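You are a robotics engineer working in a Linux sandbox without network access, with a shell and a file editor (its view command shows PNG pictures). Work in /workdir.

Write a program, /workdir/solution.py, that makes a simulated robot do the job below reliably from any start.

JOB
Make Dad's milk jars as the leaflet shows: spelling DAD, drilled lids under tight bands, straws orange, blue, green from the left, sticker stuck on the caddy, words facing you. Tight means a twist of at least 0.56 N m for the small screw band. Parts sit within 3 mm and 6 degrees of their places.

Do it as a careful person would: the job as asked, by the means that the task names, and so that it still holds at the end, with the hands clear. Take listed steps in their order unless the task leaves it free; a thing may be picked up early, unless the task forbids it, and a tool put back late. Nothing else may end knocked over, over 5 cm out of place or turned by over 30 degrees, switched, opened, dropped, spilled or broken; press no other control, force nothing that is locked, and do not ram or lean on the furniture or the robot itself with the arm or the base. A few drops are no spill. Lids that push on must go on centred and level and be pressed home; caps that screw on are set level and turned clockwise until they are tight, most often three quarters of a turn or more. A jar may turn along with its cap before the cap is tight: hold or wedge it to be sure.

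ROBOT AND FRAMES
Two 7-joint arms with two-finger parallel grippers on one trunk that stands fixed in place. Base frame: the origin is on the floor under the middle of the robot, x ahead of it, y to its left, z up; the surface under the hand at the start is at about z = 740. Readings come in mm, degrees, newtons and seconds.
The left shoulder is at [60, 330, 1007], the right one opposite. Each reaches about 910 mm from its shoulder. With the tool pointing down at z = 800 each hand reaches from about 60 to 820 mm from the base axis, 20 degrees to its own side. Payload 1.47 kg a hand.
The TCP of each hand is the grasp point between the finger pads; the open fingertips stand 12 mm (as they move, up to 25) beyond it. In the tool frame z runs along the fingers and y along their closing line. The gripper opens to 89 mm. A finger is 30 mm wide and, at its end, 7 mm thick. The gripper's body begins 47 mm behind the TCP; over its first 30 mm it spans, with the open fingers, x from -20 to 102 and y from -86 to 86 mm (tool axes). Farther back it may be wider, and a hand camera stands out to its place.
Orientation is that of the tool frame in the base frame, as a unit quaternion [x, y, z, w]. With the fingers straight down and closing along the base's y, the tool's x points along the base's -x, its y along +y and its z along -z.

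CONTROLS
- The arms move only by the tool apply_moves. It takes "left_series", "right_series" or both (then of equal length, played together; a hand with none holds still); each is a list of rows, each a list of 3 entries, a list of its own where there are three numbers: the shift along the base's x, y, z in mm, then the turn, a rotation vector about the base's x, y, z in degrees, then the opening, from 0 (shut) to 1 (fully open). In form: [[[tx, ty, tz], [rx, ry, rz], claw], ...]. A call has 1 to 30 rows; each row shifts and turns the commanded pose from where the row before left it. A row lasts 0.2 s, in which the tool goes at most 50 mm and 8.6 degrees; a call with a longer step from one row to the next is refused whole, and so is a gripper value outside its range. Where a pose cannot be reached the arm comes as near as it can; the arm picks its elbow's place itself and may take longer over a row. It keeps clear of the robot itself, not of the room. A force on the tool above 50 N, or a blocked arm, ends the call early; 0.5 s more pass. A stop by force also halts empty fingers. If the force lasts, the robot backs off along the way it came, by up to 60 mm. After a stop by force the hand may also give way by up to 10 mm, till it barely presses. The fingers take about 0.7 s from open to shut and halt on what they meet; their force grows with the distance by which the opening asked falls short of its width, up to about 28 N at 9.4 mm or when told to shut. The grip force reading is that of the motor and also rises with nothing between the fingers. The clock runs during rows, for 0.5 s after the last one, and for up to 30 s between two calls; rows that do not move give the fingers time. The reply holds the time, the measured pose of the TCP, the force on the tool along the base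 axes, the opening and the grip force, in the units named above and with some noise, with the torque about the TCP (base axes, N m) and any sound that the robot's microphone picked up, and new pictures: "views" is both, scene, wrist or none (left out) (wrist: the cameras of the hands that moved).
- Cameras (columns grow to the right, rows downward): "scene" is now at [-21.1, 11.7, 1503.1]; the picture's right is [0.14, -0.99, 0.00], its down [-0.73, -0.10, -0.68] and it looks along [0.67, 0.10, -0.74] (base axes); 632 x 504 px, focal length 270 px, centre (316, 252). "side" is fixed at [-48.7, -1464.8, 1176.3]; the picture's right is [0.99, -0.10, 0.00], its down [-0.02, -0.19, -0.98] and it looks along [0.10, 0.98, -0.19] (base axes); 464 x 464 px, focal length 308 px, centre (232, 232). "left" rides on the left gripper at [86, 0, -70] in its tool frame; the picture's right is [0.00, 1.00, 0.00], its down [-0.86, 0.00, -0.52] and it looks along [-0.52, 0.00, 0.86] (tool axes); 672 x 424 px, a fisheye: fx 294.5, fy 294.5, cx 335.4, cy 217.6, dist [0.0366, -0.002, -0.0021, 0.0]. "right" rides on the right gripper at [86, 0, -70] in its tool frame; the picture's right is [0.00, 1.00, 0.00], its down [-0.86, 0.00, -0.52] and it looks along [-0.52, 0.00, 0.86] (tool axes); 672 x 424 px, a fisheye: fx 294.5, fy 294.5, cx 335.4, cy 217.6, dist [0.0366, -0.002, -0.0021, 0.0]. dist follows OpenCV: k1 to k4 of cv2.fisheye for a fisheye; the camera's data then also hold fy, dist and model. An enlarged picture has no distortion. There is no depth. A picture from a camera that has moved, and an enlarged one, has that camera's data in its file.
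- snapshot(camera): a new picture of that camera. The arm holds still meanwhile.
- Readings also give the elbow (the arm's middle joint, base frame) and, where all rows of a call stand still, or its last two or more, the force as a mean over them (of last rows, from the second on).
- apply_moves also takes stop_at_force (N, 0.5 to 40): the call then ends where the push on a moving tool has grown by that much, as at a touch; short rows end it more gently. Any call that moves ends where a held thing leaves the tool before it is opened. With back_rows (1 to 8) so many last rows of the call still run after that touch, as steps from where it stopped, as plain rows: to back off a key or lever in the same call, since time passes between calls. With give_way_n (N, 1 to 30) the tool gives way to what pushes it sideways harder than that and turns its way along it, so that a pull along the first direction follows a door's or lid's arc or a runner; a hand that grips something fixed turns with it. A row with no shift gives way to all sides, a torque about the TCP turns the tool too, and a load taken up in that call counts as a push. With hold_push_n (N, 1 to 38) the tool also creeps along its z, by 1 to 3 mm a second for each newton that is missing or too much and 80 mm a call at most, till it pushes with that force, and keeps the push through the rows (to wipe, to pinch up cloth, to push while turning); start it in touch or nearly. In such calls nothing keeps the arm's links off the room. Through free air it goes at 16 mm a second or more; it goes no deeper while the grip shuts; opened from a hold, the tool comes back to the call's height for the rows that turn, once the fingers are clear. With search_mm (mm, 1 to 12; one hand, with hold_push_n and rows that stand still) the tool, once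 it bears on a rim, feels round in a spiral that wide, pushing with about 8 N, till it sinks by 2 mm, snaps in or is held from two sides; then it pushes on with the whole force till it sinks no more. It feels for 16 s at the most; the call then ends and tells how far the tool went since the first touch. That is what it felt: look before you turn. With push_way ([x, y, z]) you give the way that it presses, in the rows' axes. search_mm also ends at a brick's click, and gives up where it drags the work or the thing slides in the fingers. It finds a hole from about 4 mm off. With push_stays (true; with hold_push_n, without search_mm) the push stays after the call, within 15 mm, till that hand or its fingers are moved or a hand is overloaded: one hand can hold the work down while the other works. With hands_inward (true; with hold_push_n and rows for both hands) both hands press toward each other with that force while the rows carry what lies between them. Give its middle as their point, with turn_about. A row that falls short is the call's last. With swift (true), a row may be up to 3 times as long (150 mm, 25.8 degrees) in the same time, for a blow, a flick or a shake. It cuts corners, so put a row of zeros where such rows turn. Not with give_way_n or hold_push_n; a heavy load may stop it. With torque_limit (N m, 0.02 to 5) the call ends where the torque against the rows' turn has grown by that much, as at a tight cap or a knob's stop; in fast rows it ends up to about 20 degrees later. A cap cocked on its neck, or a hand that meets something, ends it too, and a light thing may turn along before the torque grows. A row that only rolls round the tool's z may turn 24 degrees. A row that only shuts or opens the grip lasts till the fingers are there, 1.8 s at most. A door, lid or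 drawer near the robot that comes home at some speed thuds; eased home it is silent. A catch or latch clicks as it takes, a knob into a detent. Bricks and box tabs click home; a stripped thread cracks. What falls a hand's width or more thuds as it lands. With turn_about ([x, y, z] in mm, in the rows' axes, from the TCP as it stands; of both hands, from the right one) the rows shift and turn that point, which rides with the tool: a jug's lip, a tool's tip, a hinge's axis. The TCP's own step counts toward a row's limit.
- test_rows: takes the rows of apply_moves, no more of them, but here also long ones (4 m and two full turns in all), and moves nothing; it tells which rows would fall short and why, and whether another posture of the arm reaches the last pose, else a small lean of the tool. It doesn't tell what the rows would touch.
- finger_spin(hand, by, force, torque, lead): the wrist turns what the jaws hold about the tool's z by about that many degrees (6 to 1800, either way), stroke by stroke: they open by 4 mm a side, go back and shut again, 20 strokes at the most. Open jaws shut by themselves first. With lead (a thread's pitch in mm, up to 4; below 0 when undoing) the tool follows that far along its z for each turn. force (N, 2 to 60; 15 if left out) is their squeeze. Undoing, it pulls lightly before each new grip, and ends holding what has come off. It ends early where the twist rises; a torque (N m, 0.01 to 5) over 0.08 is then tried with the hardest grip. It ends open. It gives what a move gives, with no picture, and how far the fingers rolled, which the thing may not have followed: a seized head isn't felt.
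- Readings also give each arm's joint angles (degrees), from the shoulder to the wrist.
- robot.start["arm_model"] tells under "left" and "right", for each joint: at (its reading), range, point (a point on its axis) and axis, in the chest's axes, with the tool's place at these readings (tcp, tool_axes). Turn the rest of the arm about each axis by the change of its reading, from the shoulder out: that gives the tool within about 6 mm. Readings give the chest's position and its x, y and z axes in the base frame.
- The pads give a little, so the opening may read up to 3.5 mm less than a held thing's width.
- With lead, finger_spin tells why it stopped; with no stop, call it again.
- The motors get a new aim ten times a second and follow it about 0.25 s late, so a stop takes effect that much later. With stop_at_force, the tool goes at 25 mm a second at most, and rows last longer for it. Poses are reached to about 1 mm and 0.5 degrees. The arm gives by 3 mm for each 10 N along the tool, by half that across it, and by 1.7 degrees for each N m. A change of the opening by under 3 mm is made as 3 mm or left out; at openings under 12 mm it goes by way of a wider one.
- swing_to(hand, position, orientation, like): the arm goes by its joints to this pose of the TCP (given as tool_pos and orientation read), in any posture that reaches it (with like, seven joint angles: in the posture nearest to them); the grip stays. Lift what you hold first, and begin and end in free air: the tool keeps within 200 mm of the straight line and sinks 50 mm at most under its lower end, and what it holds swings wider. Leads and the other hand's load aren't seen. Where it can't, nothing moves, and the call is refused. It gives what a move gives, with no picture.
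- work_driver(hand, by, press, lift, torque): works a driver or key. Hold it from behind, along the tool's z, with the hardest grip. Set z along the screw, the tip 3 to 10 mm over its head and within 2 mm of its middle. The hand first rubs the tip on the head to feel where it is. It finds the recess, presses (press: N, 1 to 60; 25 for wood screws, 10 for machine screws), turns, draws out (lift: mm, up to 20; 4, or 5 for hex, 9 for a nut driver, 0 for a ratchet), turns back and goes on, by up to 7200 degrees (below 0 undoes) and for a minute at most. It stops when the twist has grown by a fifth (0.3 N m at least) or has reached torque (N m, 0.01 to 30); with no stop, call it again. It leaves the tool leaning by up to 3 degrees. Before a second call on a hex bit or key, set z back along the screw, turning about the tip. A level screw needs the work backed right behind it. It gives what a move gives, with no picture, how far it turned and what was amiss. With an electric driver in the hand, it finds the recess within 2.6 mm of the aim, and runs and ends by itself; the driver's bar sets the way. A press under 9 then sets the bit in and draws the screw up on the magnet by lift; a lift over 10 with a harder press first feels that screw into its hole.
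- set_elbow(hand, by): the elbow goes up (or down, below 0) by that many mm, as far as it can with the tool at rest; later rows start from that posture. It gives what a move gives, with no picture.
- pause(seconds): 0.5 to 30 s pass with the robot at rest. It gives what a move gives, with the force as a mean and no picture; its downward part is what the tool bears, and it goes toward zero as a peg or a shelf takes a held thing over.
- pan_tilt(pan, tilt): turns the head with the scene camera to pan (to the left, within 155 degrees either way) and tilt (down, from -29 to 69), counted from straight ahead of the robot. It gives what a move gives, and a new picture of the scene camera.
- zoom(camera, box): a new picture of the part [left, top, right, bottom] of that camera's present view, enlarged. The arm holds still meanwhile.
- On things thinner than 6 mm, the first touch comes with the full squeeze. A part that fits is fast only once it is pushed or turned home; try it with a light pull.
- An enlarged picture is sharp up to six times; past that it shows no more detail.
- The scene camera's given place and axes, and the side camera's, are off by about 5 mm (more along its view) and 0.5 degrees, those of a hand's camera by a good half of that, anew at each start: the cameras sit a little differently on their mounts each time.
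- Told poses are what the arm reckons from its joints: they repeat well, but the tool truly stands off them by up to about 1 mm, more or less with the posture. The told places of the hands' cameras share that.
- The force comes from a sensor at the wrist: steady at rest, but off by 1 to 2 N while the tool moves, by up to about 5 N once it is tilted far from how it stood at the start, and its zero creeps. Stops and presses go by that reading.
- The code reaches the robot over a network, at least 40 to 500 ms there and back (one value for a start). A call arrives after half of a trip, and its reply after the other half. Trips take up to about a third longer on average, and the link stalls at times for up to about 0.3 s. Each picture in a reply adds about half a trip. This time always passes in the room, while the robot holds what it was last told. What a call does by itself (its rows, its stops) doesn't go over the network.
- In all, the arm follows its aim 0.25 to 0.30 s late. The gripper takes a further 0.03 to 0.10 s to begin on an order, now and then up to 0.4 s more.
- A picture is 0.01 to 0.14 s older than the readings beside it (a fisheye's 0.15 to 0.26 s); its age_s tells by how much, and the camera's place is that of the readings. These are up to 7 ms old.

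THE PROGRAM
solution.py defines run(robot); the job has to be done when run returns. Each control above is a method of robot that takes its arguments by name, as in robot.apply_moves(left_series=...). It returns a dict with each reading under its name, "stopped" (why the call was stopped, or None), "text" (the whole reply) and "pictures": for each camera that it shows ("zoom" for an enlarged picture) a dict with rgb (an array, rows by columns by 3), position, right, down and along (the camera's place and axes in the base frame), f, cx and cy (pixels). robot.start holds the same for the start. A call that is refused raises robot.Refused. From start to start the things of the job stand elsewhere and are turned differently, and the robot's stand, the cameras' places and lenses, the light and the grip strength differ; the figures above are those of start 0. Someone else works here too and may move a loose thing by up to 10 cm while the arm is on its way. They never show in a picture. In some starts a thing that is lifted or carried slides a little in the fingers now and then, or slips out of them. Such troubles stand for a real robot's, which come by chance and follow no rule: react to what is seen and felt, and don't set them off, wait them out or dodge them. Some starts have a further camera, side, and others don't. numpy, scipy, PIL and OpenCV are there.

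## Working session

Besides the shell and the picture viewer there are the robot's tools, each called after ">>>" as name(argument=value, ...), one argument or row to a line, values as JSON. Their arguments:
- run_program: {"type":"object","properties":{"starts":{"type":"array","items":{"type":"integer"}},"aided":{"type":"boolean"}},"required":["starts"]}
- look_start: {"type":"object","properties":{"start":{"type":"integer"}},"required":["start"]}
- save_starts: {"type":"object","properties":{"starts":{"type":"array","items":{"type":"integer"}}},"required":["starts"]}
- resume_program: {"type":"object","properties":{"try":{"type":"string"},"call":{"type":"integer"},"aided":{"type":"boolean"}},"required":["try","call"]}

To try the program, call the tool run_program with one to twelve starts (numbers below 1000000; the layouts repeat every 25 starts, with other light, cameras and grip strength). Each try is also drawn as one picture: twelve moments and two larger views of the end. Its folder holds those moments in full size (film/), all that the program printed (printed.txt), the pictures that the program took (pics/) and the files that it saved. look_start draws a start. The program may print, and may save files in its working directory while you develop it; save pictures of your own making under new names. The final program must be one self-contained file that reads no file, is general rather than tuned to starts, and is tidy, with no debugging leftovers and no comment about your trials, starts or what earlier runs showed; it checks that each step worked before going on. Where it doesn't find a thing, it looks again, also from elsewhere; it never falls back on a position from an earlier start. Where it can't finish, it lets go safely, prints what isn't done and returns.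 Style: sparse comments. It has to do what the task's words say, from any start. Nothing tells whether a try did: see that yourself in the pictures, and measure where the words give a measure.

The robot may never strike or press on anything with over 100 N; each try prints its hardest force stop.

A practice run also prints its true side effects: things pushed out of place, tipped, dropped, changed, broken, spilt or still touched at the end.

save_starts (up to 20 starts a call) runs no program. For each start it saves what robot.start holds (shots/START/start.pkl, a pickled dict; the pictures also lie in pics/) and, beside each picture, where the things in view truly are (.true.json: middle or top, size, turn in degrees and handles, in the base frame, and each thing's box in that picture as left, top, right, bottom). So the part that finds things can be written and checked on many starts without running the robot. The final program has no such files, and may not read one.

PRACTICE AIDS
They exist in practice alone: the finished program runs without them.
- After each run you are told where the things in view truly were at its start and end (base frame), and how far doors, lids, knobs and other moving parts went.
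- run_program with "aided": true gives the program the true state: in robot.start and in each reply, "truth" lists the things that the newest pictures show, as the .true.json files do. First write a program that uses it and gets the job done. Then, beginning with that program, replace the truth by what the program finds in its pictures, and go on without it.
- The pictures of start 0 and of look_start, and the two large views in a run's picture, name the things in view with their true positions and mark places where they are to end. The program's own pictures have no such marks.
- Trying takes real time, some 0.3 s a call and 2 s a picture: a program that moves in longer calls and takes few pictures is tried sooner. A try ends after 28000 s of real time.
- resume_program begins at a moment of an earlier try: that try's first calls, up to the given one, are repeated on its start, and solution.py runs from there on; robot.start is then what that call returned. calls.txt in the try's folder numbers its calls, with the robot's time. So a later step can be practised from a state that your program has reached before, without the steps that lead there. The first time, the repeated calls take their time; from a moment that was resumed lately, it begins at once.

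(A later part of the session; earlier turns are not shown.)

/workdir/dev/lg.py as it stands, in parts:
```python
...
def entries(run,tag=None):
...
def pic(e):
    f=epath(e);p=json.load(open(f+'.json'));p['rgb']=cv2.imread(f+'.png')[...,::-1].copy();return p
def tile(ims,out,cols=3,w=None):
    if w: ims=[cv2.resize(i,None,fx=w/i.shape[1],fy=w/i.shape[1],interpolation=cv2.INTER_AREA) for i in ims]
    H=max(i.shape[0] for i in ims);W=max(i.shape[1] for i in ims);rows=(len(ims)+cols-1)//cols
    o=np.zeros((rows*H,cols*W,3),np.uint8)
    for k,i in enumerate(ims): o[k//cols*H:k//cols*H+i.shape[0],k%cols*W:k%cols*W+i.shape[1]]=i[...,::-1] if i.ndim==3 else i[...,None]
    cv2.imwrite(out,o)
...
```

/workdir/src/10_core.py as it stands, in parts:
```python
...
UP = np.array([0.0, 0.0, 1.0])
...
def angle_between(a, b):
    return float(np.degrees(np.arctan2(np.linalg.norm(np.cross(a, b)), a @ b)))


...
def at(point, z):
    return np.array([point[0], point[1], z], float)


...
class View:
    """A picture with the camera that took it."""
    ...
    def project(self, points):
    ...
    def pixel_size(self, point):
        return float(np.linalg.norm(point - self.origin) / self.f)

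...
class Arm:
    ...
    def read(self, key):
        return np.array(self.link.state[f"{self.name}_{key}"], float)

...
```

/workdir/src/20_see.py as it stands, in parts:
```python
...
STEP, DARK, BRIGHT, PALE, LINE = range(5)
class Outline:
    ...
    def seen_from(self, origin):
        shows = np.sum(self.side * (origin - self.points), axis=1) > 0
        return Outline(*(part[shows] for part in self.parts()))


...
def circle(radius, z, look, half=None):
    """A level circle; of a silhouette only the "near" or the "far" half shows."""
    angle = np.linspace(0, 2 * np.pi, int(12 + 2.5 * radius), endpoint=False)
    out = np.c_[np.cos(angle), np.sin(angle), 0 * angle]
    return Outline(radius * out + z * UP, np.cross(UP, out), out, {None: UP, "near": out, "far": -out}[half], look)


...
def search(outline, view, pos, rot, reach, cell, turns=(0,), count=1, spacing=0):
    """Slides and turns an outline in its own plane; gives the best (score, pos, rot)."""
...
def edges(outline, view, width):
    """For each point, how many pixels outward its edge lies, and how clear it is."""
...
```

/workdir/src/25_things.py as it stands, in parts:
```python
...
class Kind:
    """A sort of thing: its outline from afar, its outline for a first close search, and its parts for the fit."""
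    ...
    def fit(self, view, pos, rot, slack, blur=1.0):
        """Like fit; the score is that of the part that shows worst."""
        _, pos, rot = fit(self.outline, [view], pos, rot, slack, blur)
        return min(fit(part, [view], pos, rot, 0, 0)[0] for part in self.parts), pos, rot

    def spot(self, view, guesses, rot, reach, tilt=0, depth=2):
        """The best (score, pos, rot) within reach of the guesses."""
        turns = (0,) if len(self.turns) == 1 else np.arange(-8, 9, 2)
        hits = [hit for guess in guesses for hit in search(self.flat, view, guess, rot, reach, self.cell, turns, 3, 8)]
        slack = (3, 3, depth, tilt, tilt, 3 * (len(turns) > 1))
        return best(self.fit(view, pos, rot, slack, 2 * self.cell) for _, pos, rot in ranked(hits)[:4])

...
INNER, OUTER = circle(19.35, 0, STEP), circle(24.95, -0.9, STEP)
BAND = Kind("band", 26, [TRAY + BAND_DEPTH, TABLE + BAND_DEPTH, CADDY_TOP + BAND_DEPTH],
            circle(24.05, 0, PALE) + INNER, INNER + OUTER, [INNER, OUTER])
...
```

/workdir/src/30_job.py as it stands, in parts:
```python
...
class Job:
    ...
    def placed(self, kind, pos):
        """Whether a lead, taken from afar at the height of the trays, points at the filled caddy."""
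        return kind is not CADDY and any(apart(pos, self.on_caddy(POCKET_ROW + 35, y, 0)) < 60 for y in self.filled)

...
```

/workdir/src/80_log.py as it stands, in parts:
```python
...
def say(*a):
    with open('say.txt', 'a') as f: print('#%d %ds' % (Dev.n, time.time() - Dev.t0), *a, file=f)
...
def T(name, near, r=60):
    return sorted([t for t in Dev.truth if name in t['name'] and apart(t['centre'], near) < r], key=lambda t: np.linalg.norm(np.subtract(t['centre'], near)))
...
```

```bash
cd /workdir && cat > dev/v1.py <<'E'
# in-hand ring measurements against the truth
import re,glob,sys,numpy as np
for r in sorted(glob.glob('/workdir/runs/046*')):
    o=[]
    for l in open(r+'/say.txt'):
        m=re.search(r'(\S+) (band|lid) (\d\.\d\d) \[(.*?)\].*true \[(.*?)\].* z \[(.*?)\]',l)
        if m and m[2]==sys.argv[1]:
            p=np.array(m[4].split(),float);t=np.array(m[5].split(','),float);z=float(m[6].split(',')[1])
            tag=m[1].split('.')[-1] if 'look_down' not in m[1] else 'down'
            if tag=='see': continue
            o.append('%s %s(%.1f,%.1f,%.1f)'%(tag.strip('_'),m[3],p[0]-t[0],p[1]-t[1],p[2]-z))
    print(r[-3:],' '.join(o))
E
python3 dev/v1.py band; python3 dev/v1.py lid | cut -c1-420
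```

```text
102 down 0.75(1.6,0.1,1.0) init 0.66(1.2,-0.6,0.3) down 0.75(0.8,-0.1,1.0) init 0.70(1.3,-0.3,0.2) down 0.77(0.6,-0.2,0.9) init 0.71(1.9,-0.5,0.5) its 0.71(-0.3,-0.5,1.0) its 0.71(-3.9,-1.0,1.0) its 0.70(-0.4,-0.2,1.0) its 0.70(-3.8,-1.2,1.0) its 0.65(0.6,-0.7,1.0) its 0.66(-2.0,-0.7,1.0) its 0.64(0.7,-0.5,1.0) its 0.66(-2.3,-0.8,1.0) its 0.73(-0.6,0.3,1.0) its 0.57(-2.4,0.5,1.0)
107 down 0.77(-0.6,0.8,1.6) init 0.47(-0.8,-3.4,-1.4) look 0.59(-0.9,-0.0,0.9) down 0.85(-1.4,0.6,1.3) init 0.73(-1.1,-0.1,0.6) down 0.80(-0.7,0.8,1.5) init 0.54(-1.2,-0.5,0.4) down 0.77(-0.3,0.7,1.5) init 0.46(-1.2,-0.7,0.2) look 0.65(-0.6,0.4,1.1) down 0.86(-1.3,0.6,1.5) init 0.71(-0.7,0.0,0.5) its 0.66(1.1,0.5,1.0) its 0.54(-0.3,-12.1,1.0) its 0.68(1.1,0.3,1.0) its 0.56(1.0,-12.6,1.0) its 0.62(1.2,0.4,1.0) its 0.56(0.7,-11.4,1.0) its 0.63(1.1,0.5,1.0) its 0.55(1.1,-11.2,1.0) its 0.68(0.6,0.3,1.0) its 0.57(1.2,-10.1,1.0) its 0.67(0.8,0.4,1.0) its 0.59(1.4,-10.1,1.0)
113 down 0.78(-0.5,0.4,0.6) init 0.72(-0.4,0.4,0.5) down 0.76(-0.5,0.7,0.6) init 0.73(-0.3,0.2,0.5) down 0.76(-0.6,0.5,0.9) init 0.62(-0.9,0.0,0.1) its 0.71(0.3,-0.5,1.0) its 0.56(-5.6,-1.3,1.0) its 0.70(0.2,-0.3,1.0) its 0.48(-6.4,-0.7,1.0) its 0.73(0.1,-0.6,1.0) its 0.58(-6.8,-1.0,1.0) its 0.72(0.1,-0.6,1.0) its 0.57(-6.8,-1.1,1.0)
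t34 down 0.76(2.0,-0.2,-0.0) init 0.67(0.9,-0.2,0.1) down 0.74(1.8,-0.5,-0.2) init 0.70(1.0,-0.3,-0.1) down 0.75(1.4,-0.4,-0.1) init 0.69(1.6,-0.3,0.0) its 0.66(-0.8,-0.7,1.0) its 0.55(-5.7,3.0,1.0) its 0.68(-0.3,-0.5,1.0) its 0.55(-6.6,2.1,1.0) its 0.70(-1.1,-0.5,1.0) its 0.59(-8.5,1.2,1.0)
t37 down 0.75(-1.3,-0.8,0.4) init 0.69(-0.5,-1.0,0.6) down 0.76(-1.5,-0.9,0.2) init 0.69(-0.4,-0.9,0.4) down 0.75(-0.6,-0.7,0.4) init 0.68(-0.7,-0.6,0.8) its 0.65(-0.2,0.8,1.0) its 0.55(6.0,2.2,1.0) its 0.63(-0.4,0.7,1.0) its 0.55(6.3,2.0,1.0) its 0.49(0.7,-0.0,1.0) its 0.64(7.4,1.4,1.0)
t50 down 0.74(0.6,-1.0,0.7) init 0.70(0.2,-1.4,0.4) down 0.74(0.5,-0.9,0.4) init 0.70(0.8,-1.4,0.5) down 0.76(0.2,-0.9,0.6) init 0.68(0.3,-1.2,0.7) its 0.68(0.7,2.4,1.0) its 0.63(-0.7,-1.0,1.0) its 0.68(0.5,2.2,1.0) its 0.62(-0.8,-1.0,1.0) its 0.69(-0.2,2.1,1.0) its 0.51(-1.6,-0.4,1.0) its 0.68(-0.1,2.0,1.0) its 0.52(-1.5,-0.4,1.0) its 0.71(0.4,1.5,1.0) its 0.54(-1.0,-0.4,1.0)
t51 down 0.78(0.0,-0.9,0.0) init 0.67(-0.0,-1.5,-0.4) down 0.77(-0.1,-1.1,-0.0) down 0.77(-0.3,-0.8,-0.1) init 0.63(0.3,-1.3,-0.5) down 0.80(0.0,-1.3,-0.0) init 0.67(0.2,-1.3,-0.4) its 0.70(-0.2,0.3,1.0) its 0.55(-1.5,5.0,1.0) its 0.69(-0.5,0.4,1.0) its 0.59(-1.4,4.8,1.0) its 0.71(0.2,-0.0,1.0) its 0.57(-0.4,4.1,1.0) its 0.71(0.0,0.0,1.0) its 0.54(-0.4,4.1,1.0) its 0.66(0.3,0.8,1.0) its 0.57(-0.3,4.1,1.0)
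t54 down 0.78(0.6,-1.7,-0.1) init 0.70(0.4,-1.9,0.2) down 0.80(0.5,-1.7,-0.1) init 0.68(0.4,-1.9,0.4) down 0.78(0.6,-1.9,-0.1) init 0.70(0.1,-1.8,-0.1) its 0.70(1.0,1.0,1.0) its 0.55(1.3,-2.5,1.0) its 0.66(1.1,1.6,1.0) its 0.54(0.8,-1.8,1.0) its 0.66(1.1,1.7,1.0) its 0.52(0.8,-1.8,1.0) its 0.68(1.2,2.1,1.0) its 0.51(1.0,-1.5,1.0) its 0.70(1.0,2.0,1.0) its 0.53(1.0,-1.6,1.0)
t55 down 0.75(-0.7,-1.8,0.2) init 0.66(0.3,-1.4,0.2) down 0.75(0.2,-1.8,0.1) init 0.68(0.0,-1.7,0.5) down 0.76(0.2,-1.2,0.3) init 0.69(0.0,-1.0,0.3) its 0.69(-0.3,1.0,1.0) its 0.53(1.5,-1.9,1.0) its 0.70(-0.1,1.3,1.0) its 0.58(1.5,-2.1,1.0) its 0.66(0.2,1.2,1.0) its 0.48(2.4,-2.5,1.0) its 0.66(0.2,1.4,1.0) its 0.47(2.6,-2.4,1.0) its 0.57(-0.3,0.5,1.0) its 0.56(2.2,-3.9,1.0) its 0.56(-0.1,0.5,1.0) its 0.54(2.0,-3.8,1.0)
t58 down 0.75(0.7,1.1,0.5) init 0.69(1.5,1.0,0.4) down 0.75(1.6,0.9,0.6) init 0.72(1.5,1.2,0.3) down 0.75(1.1,1.1,0.8) down 0.75(1.6,1.5,0.8) init 0.69(1.9,1.6,0.5) its 0.64(0.5,1.1,1.0) its 0.60(-7.4,3.8,1.0) its 0.69(0.4,1.2,1.0) its 0.51(-7.1,3.9,1.0) its 0.60(0.4,1.6,1.0) its 0.56(-5.8,3.2,1.0)
t64 down 0.80(-0.1,-2.8,0.1) init 0.73(-0.3,-2.8,0.5) down 0.77(-0.2,-2.8,0.0) init 0.60(-0.5,-3.2,0.3) down 0.77(-0.3,-2.5,0.0) init 0.51(-0.5,-5.4,-1.8) its 0.68(0.4,-1.0,1.0) its 0.58(-5.2,-1.9,1.0) its 0.70(1.2,-0.3,1.0) its 0.54(-5.4,-2.3,1.0) its 0.70(1.0,-0.6,1.0) its 0.55(-6.4,-3.1,1.0)
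t65 down 0.80(1.6,0.3,0.5) down 0.78(1.5,-0.1,0.7) init 0.49(1.8,-3.4,-1.8) look 0.50(2.0,-1.5,-0.8) down 0.78(1.5,0.0,0.6) init 0.51(1.8,-1.3,-0.4) down 0.79(1.1,0.1,0.8) init 0.46(0.9,-1.7,-0.6) its 0.65(0.4,-1.0,1.0) its 0.56(-10.7,-0.9,1.0) its 0.66(0.2,-1.4,1.0) its 0.61(-10.8,-0.8,1.0) its 0.67(1.0,-1.3,1.0) its 0.53(-10.9,-1.7,1.0) its 0.67(0.5,-1.3,1.0) its 0.61(-11.6,-2.7,1.0)
102 down 0.81(1.5,-0.2,1.4) init 0.64(1.9,-0.5,0.0) down 0.86(1.0,0.2,1.2) down 0.82(0.9,0.0,1.4) init 0.65(1.1,-0.3,0.1) down 0.84(0.8,0.3,1.3) down 0.84(0.8,0.2,1.3) init 0.69(1.8,-0.3,0.2) down 0.82(1.2,0.5,1.2) down 0.82(1.1,0.3,1.4) down 0.84(1.0,0.1,1.4) down 0.81(1.8,0.5,1.4)
107 down 0.82(-0.4,1.0,2.2) init 0.66(-0.5,0.4,0.5) look 0.76(-1.2,0.8,0.8) down 0.82(-1.1,0.5,1.7) down 0.79(-0.4,1.0,2.0) init 0.66(-0.8,0.5,0.6) down 0.79(-0.7,0.8,2.0) down 0.82(-0.8,1.3,1.9) init 0.68(-0.8,0.6,0.8) down 0.75(-0.9,0.8,1.6) down 0.83(-1.2,0.4,1.7) down 0.81(-1.4,1.1,1.7) down 0.80(-1.0,0.6,1.8) down 0.77(-1.2,0.7,1.6) down 0.27(17.9,0.3,-2.4) down 0.77(-1.0,0.4,1.7)
113 down 0.82(-0.8,0.5,0.9) init 0.64(-0.6,0.3,0.2) down 0.71(-1.2,1.2,0.9) down 0.82(-0.9,0.6,1.0) init 0.59(-0.3,0.2,0.5) down 0.68(-1.2,0.8,0.9) down 0.80(-1.5,0.6,0.9) init 0.64(-0.4,0.3,0.2) down 0.66(-0.8,1.1,0.9) down 0.75(-1.0,1.0,1.2) down 0.69(-1.4,0.8,0.8) down 0.66(-0.9,1.3,1.0)
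t34 down 0.81(1.8,-0.9,0.2) init 0.72(1.2,-0.9,-0.2) down 0.83(1.8,-1.0,0.8) down 0.80(2.0,-1.1,0.5) init 0.65(1.6,-1.0,-0.0) down 0.80(1.7,-0.9,0.8) down 0.77(1.6,-1.2,0.5) init 0.65(1.6,-1.0,-0.2) down 0.74(1.8,-0.7,0.6) down 0.79(1.8,-1.0,0.5) down 0.75(1.7,-0.9,0.7) down 0.71(1.6,-0.6,1.1)
t37 down 0.84(-0.6,-0.6,0.5) init 0.67(-0.8,-0.8,0.2) down 0.81(-1.6,-0.8,1.1) down 0.82(-1.0,-0.7,1.0) init 0.66(-0.7,-0.9,0.1) down 0.79(-1.9,-0.5,1.0) down 0.80(-1.1,-0.7,0.7) init 0.65(0.0,-0.7,0.2) down 0.77(-1.7,-0.8,0.6) down 0.83(-1.9,-0.9,1.5) down 0.82(-1.9,-0.7,1.5) down 0.78(-1.7,-1.2,1.6)
t50 down 0.79(-0.5,-0.5,1.3) init 0.66(0.5,-0.5,0.1) down 0.78(0.9,-0.7,0.9) down 0.82(0.3,-0.4,1.2) init 0.65(0.5,-0.7,0.3) down 0.75(0.0,-1.2,1.1) down 0.82(0.4,-0.3,0.8) init 0.66(1.0,-0.6,0.4) down 0.74(-0.2,-1.1,0.9) down 0.75(0.9,-0.6,1.5) down 0.73(0.2,-1.4,1.6) down 0.73(0.4,-1.4,1.7)
t51 down 0.80(0.0,-1.0,0.2) init 0.68(0.3,-1.2,-0.6) down 0.82(-0.1,-0.8,0.1) down 0.83(0.0,-1.0,0.4) init 0.60(0.8,-1.5,-0.6) down 0.79(-0.4,-1.0,-0.0) down 0.83(-0.2,-1.2,0.2) init 0.71(0.3,-1.6,-0.2) down 0.75(0.0,-1.9,0.2) down 0.80(-0.0,-1.9,-0.1) down 0.74(-0.6,-1.5,1.1) down 0.72(-0.1,-1.7,1.0)
t54 down 0.84(0.4,-2.2,-0.1) init 0.67(0.1,-1.7,0.2) down 0.80(0.6,-2.6,0.4) down 0.84(0.7,-1.7,0.1) init 0.64(0.1,-1.7,0.2) down 0.78(0.9,-2.4,0.5) down 0.80(0.5,-1.8,0.2) init 0.64(0.8,-1.7,0.1) down 0.72(0.9,-1.5,0.4) down 0.77(0.4,-2.5,0.2) down 0.77(0.9,-2.5,0.5) down 0.73(1.1,-1.6,0.5)
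t55 down 0.79(-0.6,-0.9,0.6) init 0.65(-0.4,-1.0,0.2) down 0.85(-0.4,-1.3,0.9) down 0.82(-0.6,-1.2,0.8) init 0.66(-0.6,-1.1,0.2) down 0.82(-0.7,-0.8,1.0) down 0.83(-0.8,-1.6,0.7) init 0.65(-0.2,-1.2,0.1) down 0.79(-0.4,-1.2,0.8) down 0.83(-0.1,-1.3,1.5) down 0.82(-0.6,-0.7,1.6) down 0.73(-0.6,-1.6,1.5)
t58 down 0.80(0.9,1.2,1.2) init 0.61(1.7,1.1,0.2) down 0.82(0.7,2.1,1.0) down 0.82(1.6,1.4,1.1) init 0.67(1.7,1.3,0.1) down 0.79(1.9,1.5,1.0) down 0.82(1.2,1.8,1.0) init 0.64(1.1,1.5,0.2) down 0.78(1.1,1.9,1.2) down 0.80(1.0,2.1,1.9) down 0.76(1.8,1.3,2.0) down 0.76(1.2,1.7,2.0)
t64 down 0.81(-0.1,-2.6,0.3) init 0.70(-0.6,-2.5,0.2) down 0.74(-0.2,-3.2,0.5) init 0.75(-0.2,-2.0,0.3) down 0.74(-0.4,-2.7,0.5) down 0.82(-0.2,-2.6,0.6) init 0.67(-0.8,-2.5,0.1) down 0.70(-0.3,-2.6,0.5) down 0.79(-0.4,-2.7,0.5) init 0.68(-0.0,-2.4,0.3) down 0.67(-0.4,-2.2,0.5) down 0.74(-0.5,-2.9,0.3) down 0.68(-0.4,-2.1,0.5) down 0.66(-0.7,-3.0,0.6)
t65 down 0.80(1.2,-0.2,1.1) init 0.67(1.5,-0.5,0.3) down 0.78(0.8,-0.2,1.0) down 0.82(1.3,-0.3,0.9) init 0.66(1.8,0.0,0.0) down 0.74(1.2,-0.3,1.1) down 0.82(1.3,-0.2,0.8) init 0.72(1.6,-0.3,0.1) down 0.71(0.8,0.3,1.1) down 0.75(1.0,-0.1,1.0) down 0.72(1.8,-0.2,1.0) down 0.70(1.9,0.0,1.1)
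```

```bash
cd /workdir && cat > dev/v2.py <<'E'
exec(open('/workdir/dev/lg.py').read().split("if __name__")[0])
for f in ('10_core','20_see','25_things'): exec(open('/workdir/src/%s.py'%f).read())
def view(e):
    p=pic(e);v=View(p);s=e['state']
    if e['cam'] in('left','right'):
        R=Rotation.from_quat(s[e['cam']+'_orientation']).as_matrix();v.origin=v.origin+R@np.array(e['lens'][e['cam']])
    v.rgb=p['rgb'];return v
def tool(e,h='right'):
    s=e['state'];return np.array(s[h+'_tool_pos']),Rotation.from_quat(s[h+'_orientation']).as_matrix()
def draw(v,outline,pos,rot=np.eye(3),im=None,col=(255,0,0)):
    if im is None: im=(255*(v.rgb/255.)**.75).astype(np.uint8).copy()
    sh=outline.seen_from(rot.T@(v.origin-pos)).placed(pos,rot)
    for x,y in v.project(sh.points): cv2.circle(im,(int(round(x*4)),int(round(y*4))),5,col,-1,cv2.LINE_AA,2)
    return im
E
cat > dev/v3.py <<'E'
exec(open('/workdir/dev/v2.py').read())
ims=[]
for r,n in (('046_start107',423),('046_start65',479),('046_start113',None),('046_start107',433)):
    e=[e for e in entries(r) if (e['n']==n if n else e['tag'].startswith('place_band') and 'init' in e['tag'])][0]
    v=view(e);p,R=tool(e);g=p+11.5*R[:,2]
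    s,q,_=fit(INNER,[v],g,np.eye(3),(3,3,1,0,0,0),3);print(s,q-g,v.rgb.shape)
    im=draw(v,INNER,q);draw(v,OUTER,q,im=im,col=(0,255,0));draw(v,circle(25.5,-14,STEP,'near')+circle(24,-14,STEP,'far'),q,im=im,col=(0,255,255));ims.append(im)
tile(ims,'/workdir/pics/m.png',2,760)
E
python3 dev/v3.py
```

```text
0.48210984886349356 [-1.52 -0.82 -6.81] (672, 672, 3)
0.48178679985826495 [ 0.9   0.91 -6.24] (672, 672, 3)
0.46548899215609013 [-1.89  1.9  -5.63] (672, 672, 3)
0.6324607683414116 [-0.77 -1.94 -6.44] (672, 672, 3)
```

View /workdir/pics/m.png

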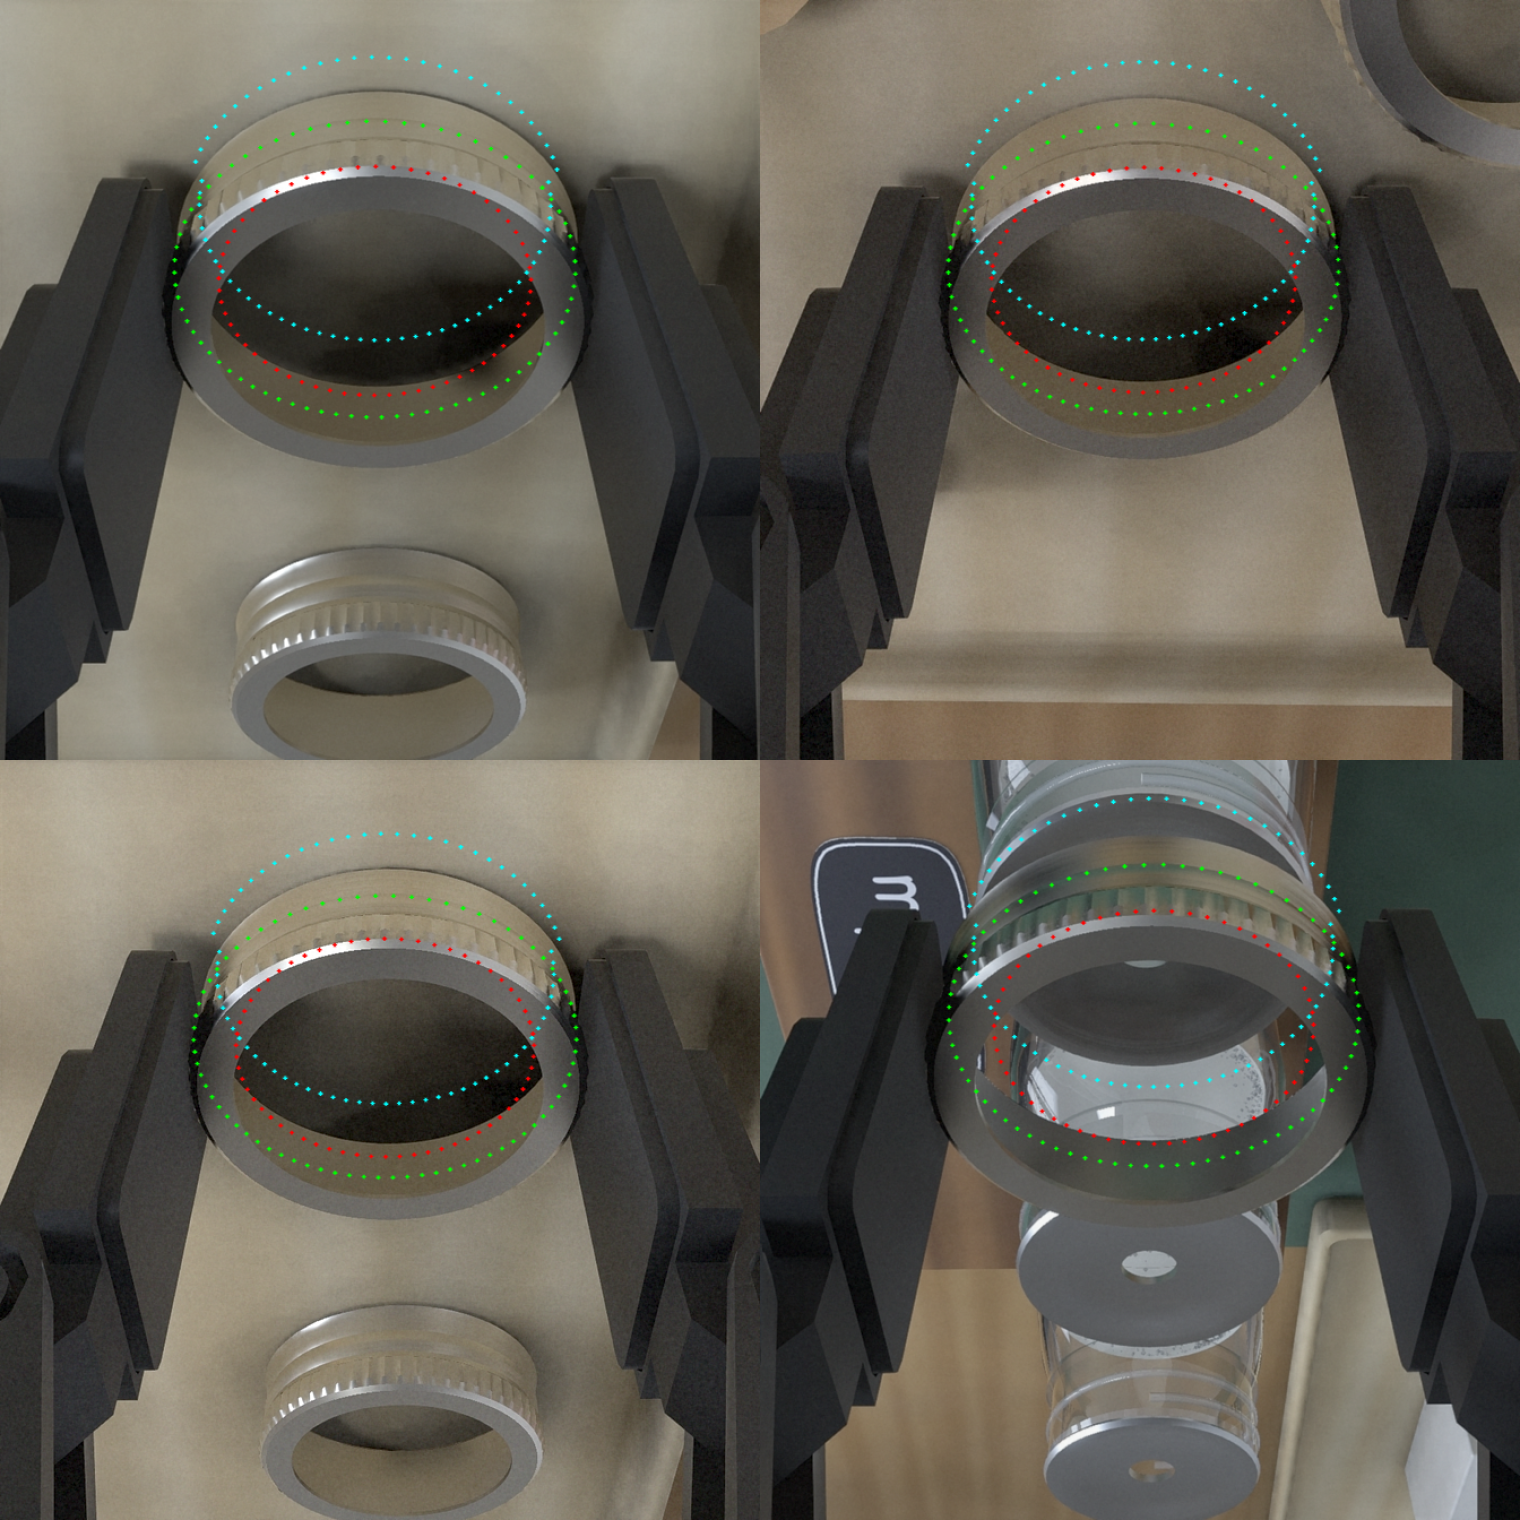

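```bash
cd /workdir && cat > dev/v3.py <<'E'
exec(open('/workdir/dev/v2.py').read())
ims=[]
for r,n in (('046_start107',683),('046_start64',None),('046_start113',None),('046_start107',433)):
    e=[e for e in entries(r) if (e['n']==n if n else e['tag'].startswith('place_band') and 'init' in e['tag'])][0]
    v=view(e);p,R=tool(e);g=p+11.5*R[:,2]
    s,q,_=BAND.spot(v,[g],np.eye(3),10,depth=.5);print(s,q-g)
    for nm,mk,rs in (('inner near',lambda r:circle(r,0,STEP,'near'),19.35),('inner far',lambda r:circle(r,0,STEP,'far'),19.35),('outer far',lambda r:circle(r,-.9,STEP,'far'),24.95),('outer near',lambda r:circle(r,-.9,STEP,'near'),24.95),('face near',lambda r:circle(r,0,STEP,'near'),24.05),('foot near',lambda r:circle(r,-14,STEP,'near'),25.5),('foot far',lambda r:circle(r,-14,STEP,'far'),24)):
        o=mk(rs);o=o.seen_from(v.origin-q).placed(q);pts,nr,off,w=edges(o,v,3)
        k=len(w);print('  ',nm,'%.2f'%w.mean(),np.round(np.array([np.average(a,weights=b+1e-6) for a,b in zip(np.array_split(off,6),np.array_split(w,6))])*v.pixel_size(q),2),np.round([b.mean() for b in np.array_split(w,6)],1))
    im=draw(v,INNER,q);draw(v,OUTER,q,im=im,col=(0,255,0));draw(v,circle(25.5,-14,STEP,'near')+circle(24,-14,STEP,'far'),q,im=im,col=(0,255,255));ims.append(im)
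tile(ims,'/workdir/pics/m.png',2,760)
E
python3 dev/v3.py
```

```text
0.7283669839613155 [-1.15 -0.57  0.19]
   inner near 0.89 [0.18 0.15 0.11 0.08 0.1  0.14] [0.9 0.9 0.9 0.9 0.9 0.9]
   inner far 0.92 [ 0.13  0.1   0.02 -0.04 -0.01  0.07] [0.9 0.9 0.9 0.9 0.9 0.9]
   outer far 0.81 [-0.06 -0.15  0.03  0.06 -0.06 -0.23] [0.8 0.8 0.9 0.8 0.8 0.7]
   outer near 0.77 [ 0.03 -0.1  -0.14 -0.22 -0.14 -0.09] [0.8 0.9 0.8 0.8 0.9 0.5]
   face near 0.88 [ 0.05 -0.02 -0.06 -0.11 -0.1   0.14] [0.8 0.9 0.9 0.9 0.9 0.9]
   foot near 0.80 [0.21 0.09 0.09 0.04 0.05 0.25] [0.8 0.8 0.8 0.8 0.8 0.7]
   foot far 0.58 [0.12 0.31 0.42 0.32 0.32 0.14] [0.7 0.3 0.5 0.7 0.7 0.5]
0.7068838271073727 [-0.29  0.58 -0.46]
   inner near 0.79 [0.07 0.16 0.17 0.24 0.19 0.14] [0.9 0.8 0.7 0.6 0.8 0.9]
   inner far 0.86 [-0.05  0.04 -0.   -0.01  0.01  0.01] [0.8 0.9 0.9 0.9 0.9 0.9]
   outer far 0.79 [ 0.02 -0.23 -0.09  0.03 -0.04 -0.23] [0.8 0.8 0.8 0.9 0.8 0.7]
   outer near 0.77 [ 0.04 -0.07 -0.17 -0.15 -0.11 -0.04] [0.8 0.7 0.7 0.8 0.9 0.7]
   face near 0.89 [-0.   -0.08 -0.02 -0.02 -0.05  0.01] [0.8 0.9 0.9 0.9 0.9 0.9]
   foot near 0.81 [ 0.06  0.02  0.06  0.02 -0.08  0.1 ] [0.9 0.9 0.8 0.7 0.7 0.8]
   foot far 0.54 [0.16 0.14 0.48 0.48 0.47 0.15] [0.7 0.5 0.5 0.5 0.5 0.5]
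0.7086631013260379 [-1.44  0.25  0.05]
   inner near 0.84 [0.11 0.14 0.15 0.18 0.18 0.19] [0.9 0.9 0.8 0.7 0.9 0.9]
   inner far 0.85 [ 0.03  0.07  0.03 -0.08  0.02  0.07] [0.8 0.8 0.9 0.8 0.9 0.9]
   outer far 0.79 [-0.02 -0.22 -0.02  0.07 -0.03 -0.25] [0.8 0.8 0.9 0.8 0.8 0.7]
   outer near 0.75 [ 0.04 -0.1  -0.17 -0.21 -0.16 -0.17] [0.7 0.8 0.7 0.8 0.9 0.6]
   face near 0.88 [-0.01 -0.06 -0.03 -0.03 -0.03  0.09] [0.8 0.9 0.9 0.9 0.9 0.9]
   foot near 0.85 [0.12 0.01 0.05 0.04 0.04 0.19] [0.9 0.9 0.9 0.8 0.8 0.8]
   foot far 0.54 [0.01 0.35 0.48 0.43 0.43 0.34] [0.8 0.3 0.5 0.6 0.6 0.4]
0.4673166777636673 [-1.29 -1.59  2.81]
   inner near 0.58 [0.35 0.38 0.16 0.18 0.29 0.21] [0.4 0.5 0.6 0.7 0.6 0.7]
   inner far 0.65 [ 0.15  0.07 -0.17  0.03  0.05  0.14] [0.5 0.8 0.7 0.7 0.7 0.5]
   outer far 0.69 [-0.02  0.07  0.26  0.22  0.31  0.14] [0.7 0.8 0.6 0.6 0.6 0.8]
   outer near 0.71 [ 0.01  0.06  0.   -0.02  0.1  -0.06] [0.6 0.7 0.8 0.9 0.8 0.4]
   face near 0.76 [0.39 0.26 0.16 0.11 0.13 0.21] [0.5 0.7 0.8 0.9 0.9 0.8]
   foot near 0.50 [0.44 0.5  0.33 0.25 0.24 0.17] [0.3 0.3 0.6 0.6 0.6 0.6]
   foot far 0.47 [0.2  0.06 0.28 0.45 0.26 0.11] [0.5 0.4 0.5 0.5 0.5 0.4]
```

View /workdir/pics/m.png

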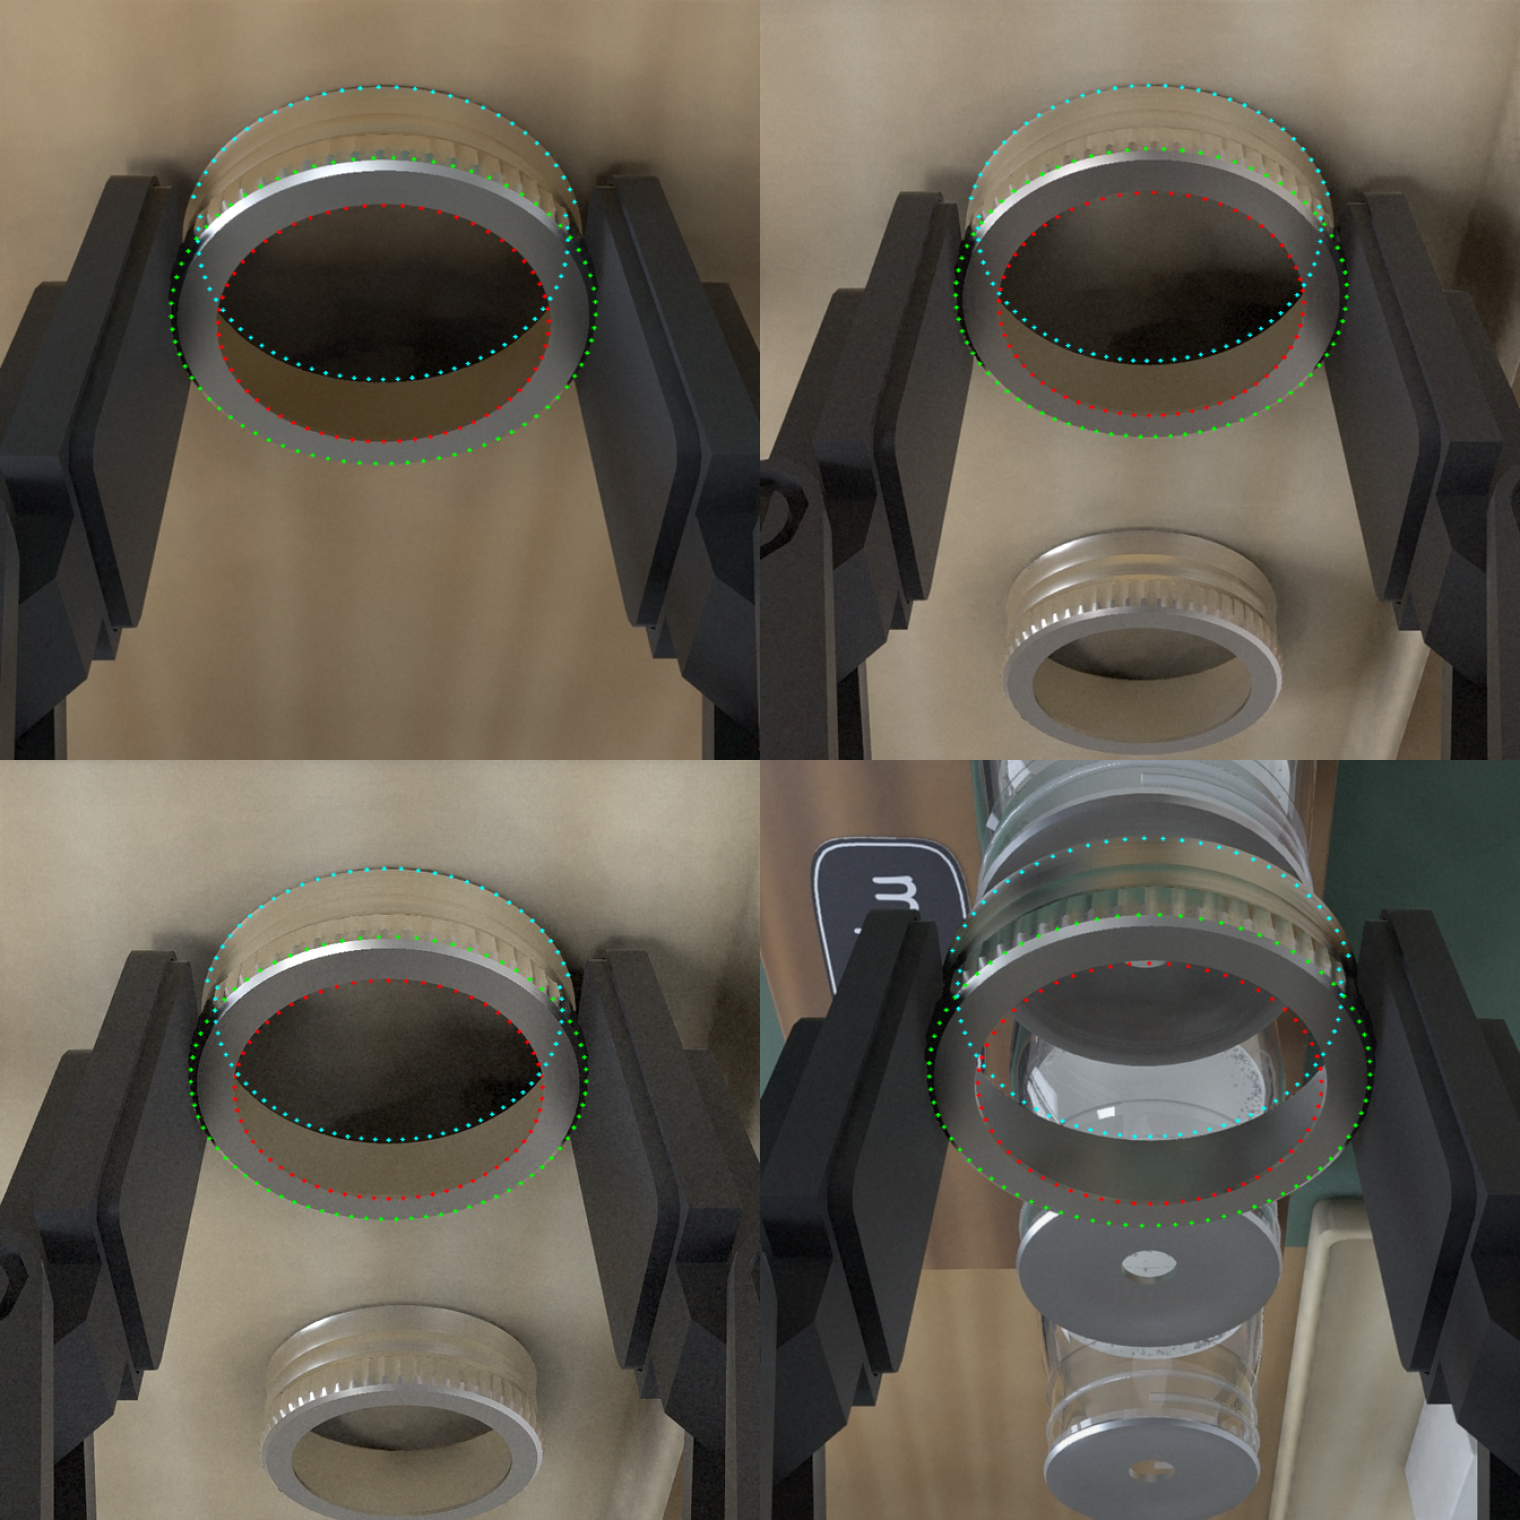

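```bash
cd /workdir && cat > dev/v4.py <<'E'
exec(open('/workdir/dev/v2.py').read())
from multiprocessing import Pool
I=circle(19.42,0,STEP);O=circle(24.9,-.9,STEP,'far')+circle(24.0,0,STEP,'near')+circle(25.6,-14,STEP,'near')
NEW=Kind('band',26,BAND.heights,None,I+O,[I,O])
def job(r):
    o=[]
    for e in entries(r):
        if not e['tag'].startswith('place_band'): continue
        t=[t for t in e['truth'] if 'band' in t['name']]
        if not t or e['cam']!='right' or ('look_down' in e['tag'] and 'examine' not in e['tag']): continue
        v=view(e);p,R=tool(e)
        c=v.origin+v.axes[:,2]*120;t=min(t,key=lambda t:np.linalg.norm(v.project(at(t['centre'],t['foot_top_z'][1]))-np.array(v.rgb.shape[1::-1])/2));tr=at(t['centre'],t['foot_top_z'][1])
        held='init' in e['tag'] or 'seat' in e['tag']
        row=[]
        for K in (BAND,NEW):
            if 'init' in e['tag']: s,q,Q=K.spot(v,[at(p,tr[2])],np.eye(3),10,depth=.5)
            elif held: s,q,Q=K.spot(v,[p+(11.5+d)*R[:,2] for d in (-3,0,3,6,10)],np.eye(3),12,tilt=3)
            else: s,q,Q=K.spot(v,[tr+(3,3,0)],np.eye(3),12)
            row.append([s,*(q-tr),angle_between(Q[:,2],UP)])
        o.append(('init' if 'init' in e['tag'] else 'seat' if held else 'down' if 'look_down' in e['tag'] else 'first',e['n'],np.array(row)))
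    return r,o
if __name__=='__main__':
  with Pool(8) as P:
    A={}
    for r,o in P.map(job,sorted(glob.glob('/workdir/runs/046*')+glob.glob('/workdir/runs/040*'))):
        if not o: continue
        b=np.median([x[2][0,1:4] for x in o if x[0]=='down'],0)
        for k,n,row in o:
            row[:,1:4]-=b;A.setdefault(k,[]).append(row)
            if (np.abs(row[:,1:3])>1.3).any() or row[:,0].min()<.5: print(r[-6:],k,n,row[0],row[1])
    for k,a in A.items(): a=np.array(a);print(k,len(a),'\n mean',a.mean(0)[0],a.mean(0)[1],'\n sd  ',a.std(0)[0],a.std(0)[1],'\n min',a[:,:,0].min(0))
E
nproc; time python3 dev/v4.py
```

```text
2
tart31 init 432 [ 0.47  0.08 -1.06 -0.75  0.  ] [ 0.78 -0.02  0.1   0.02  0.  ]
tart31 init 471 [ 0.43 -0.08 -1.64 -0.83  0.  ] [ 0.78 -0.25  0.13  0.34  0.  ]
tart46 first 413 [0.66 1.36 0.79 0.45 0.  ] [0.73 1.28 0.96 0.5  0.  ]
art107 init 423 [ 0.47 -0.16 -4.07 -2.84  0.  ] [ 0.78 -0.14 -0.88 -0.79  0.  ]
art107 first 716 [  0.    -8.88 -10.31  -1.48   0.  ] [  0.    -8.88 -10.31  -1.48   0.  ]
art107 seat 744 [ 0.56  0.05 -2.   -1.47  1.58] [ 0.66 -0.39 -0.72 -0.34  0.47]
art107 init 774 [ 0.45 -0.47 -1.68 -1.47  0.  ] [ 0.75 -0.25 -0.19 -0.44  0.  ]
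tart65 init 479 [ 0.49  0.15 -1.57 -1.15  0.  ] [ 0.76  0.36 -0.39 -0.31  0.  ]
tart65 seat 489 [ 0.53 -0.4   3.81 -6.8   2.67] [ 0.61 -0.04 -0.1  -0.04  0.01]
tart65 seat 536 [ 0.52 -0.02 -2.3  -2.43  0.55] [ 0.63 -0.54 -0.78 -1.17  1.07]
tart65 seat 584 [ 0.49  0.26 -1.05 -2.71  1.48] [ 0.61 -0.35  0.43 -1.48  2.08]
tart65 init 627 [ 0.52  0.47 -3.49 -2.41  0.  ] [ 0.76  0.46 -0.31 -0.28  0.  ]
tart65 init 661 [ 0.46 -0.55 -2.18 -1.46  0.  ] [ 0.78 -0.35 -0.37 -0.2   0.  ]
first 79 
 mean [ 0.73  0.06 -0.04 -0.3   0.  ] [ 0.68  0.05  0.05 -0.2   0.  ] 
 sd   [0.1  1.09 1.21 0.37 0.  ] [0.08 1.09 1.22 0.36 0.  ] 
 min [0. 0.]
down 59 
 mean [ 0.77 -0.03  0.01 -0.    0.  ] [ 0.77 -0.03  0.   -0.05  0.  ] 
 sd   [0.02 0.29 0.15 0.1  0.  ] [0.03 0.29 0.15 0.1  0.  ] 
 min [0.74 0.73]
init 56 
 mean [ 0.65 -0.03 -0.51 -0.38  0.  ] [ 0.76 -0.05 -0.07 -0.1   0.  ] 
 sd   [0.08 0.43 0.83 0.63 0.  ] [0.02 0.42 0.33 0.32 0.  ] 
 min [0.43 0.71]
seat 46 
 mean [ 0.64 -0.03 -0.4  -0.92  0.67] [ 0.69 -0.13 -0.02 -0.34  0.42] 
 sd   [0.05 0.47 0.87 1.09 0.45] [0.03 0.46 0.52 0.41 0.32] 
 min [0.49 0.61]
real	0m29.504s
user	0m54.534s
sys	0m0.487s
```

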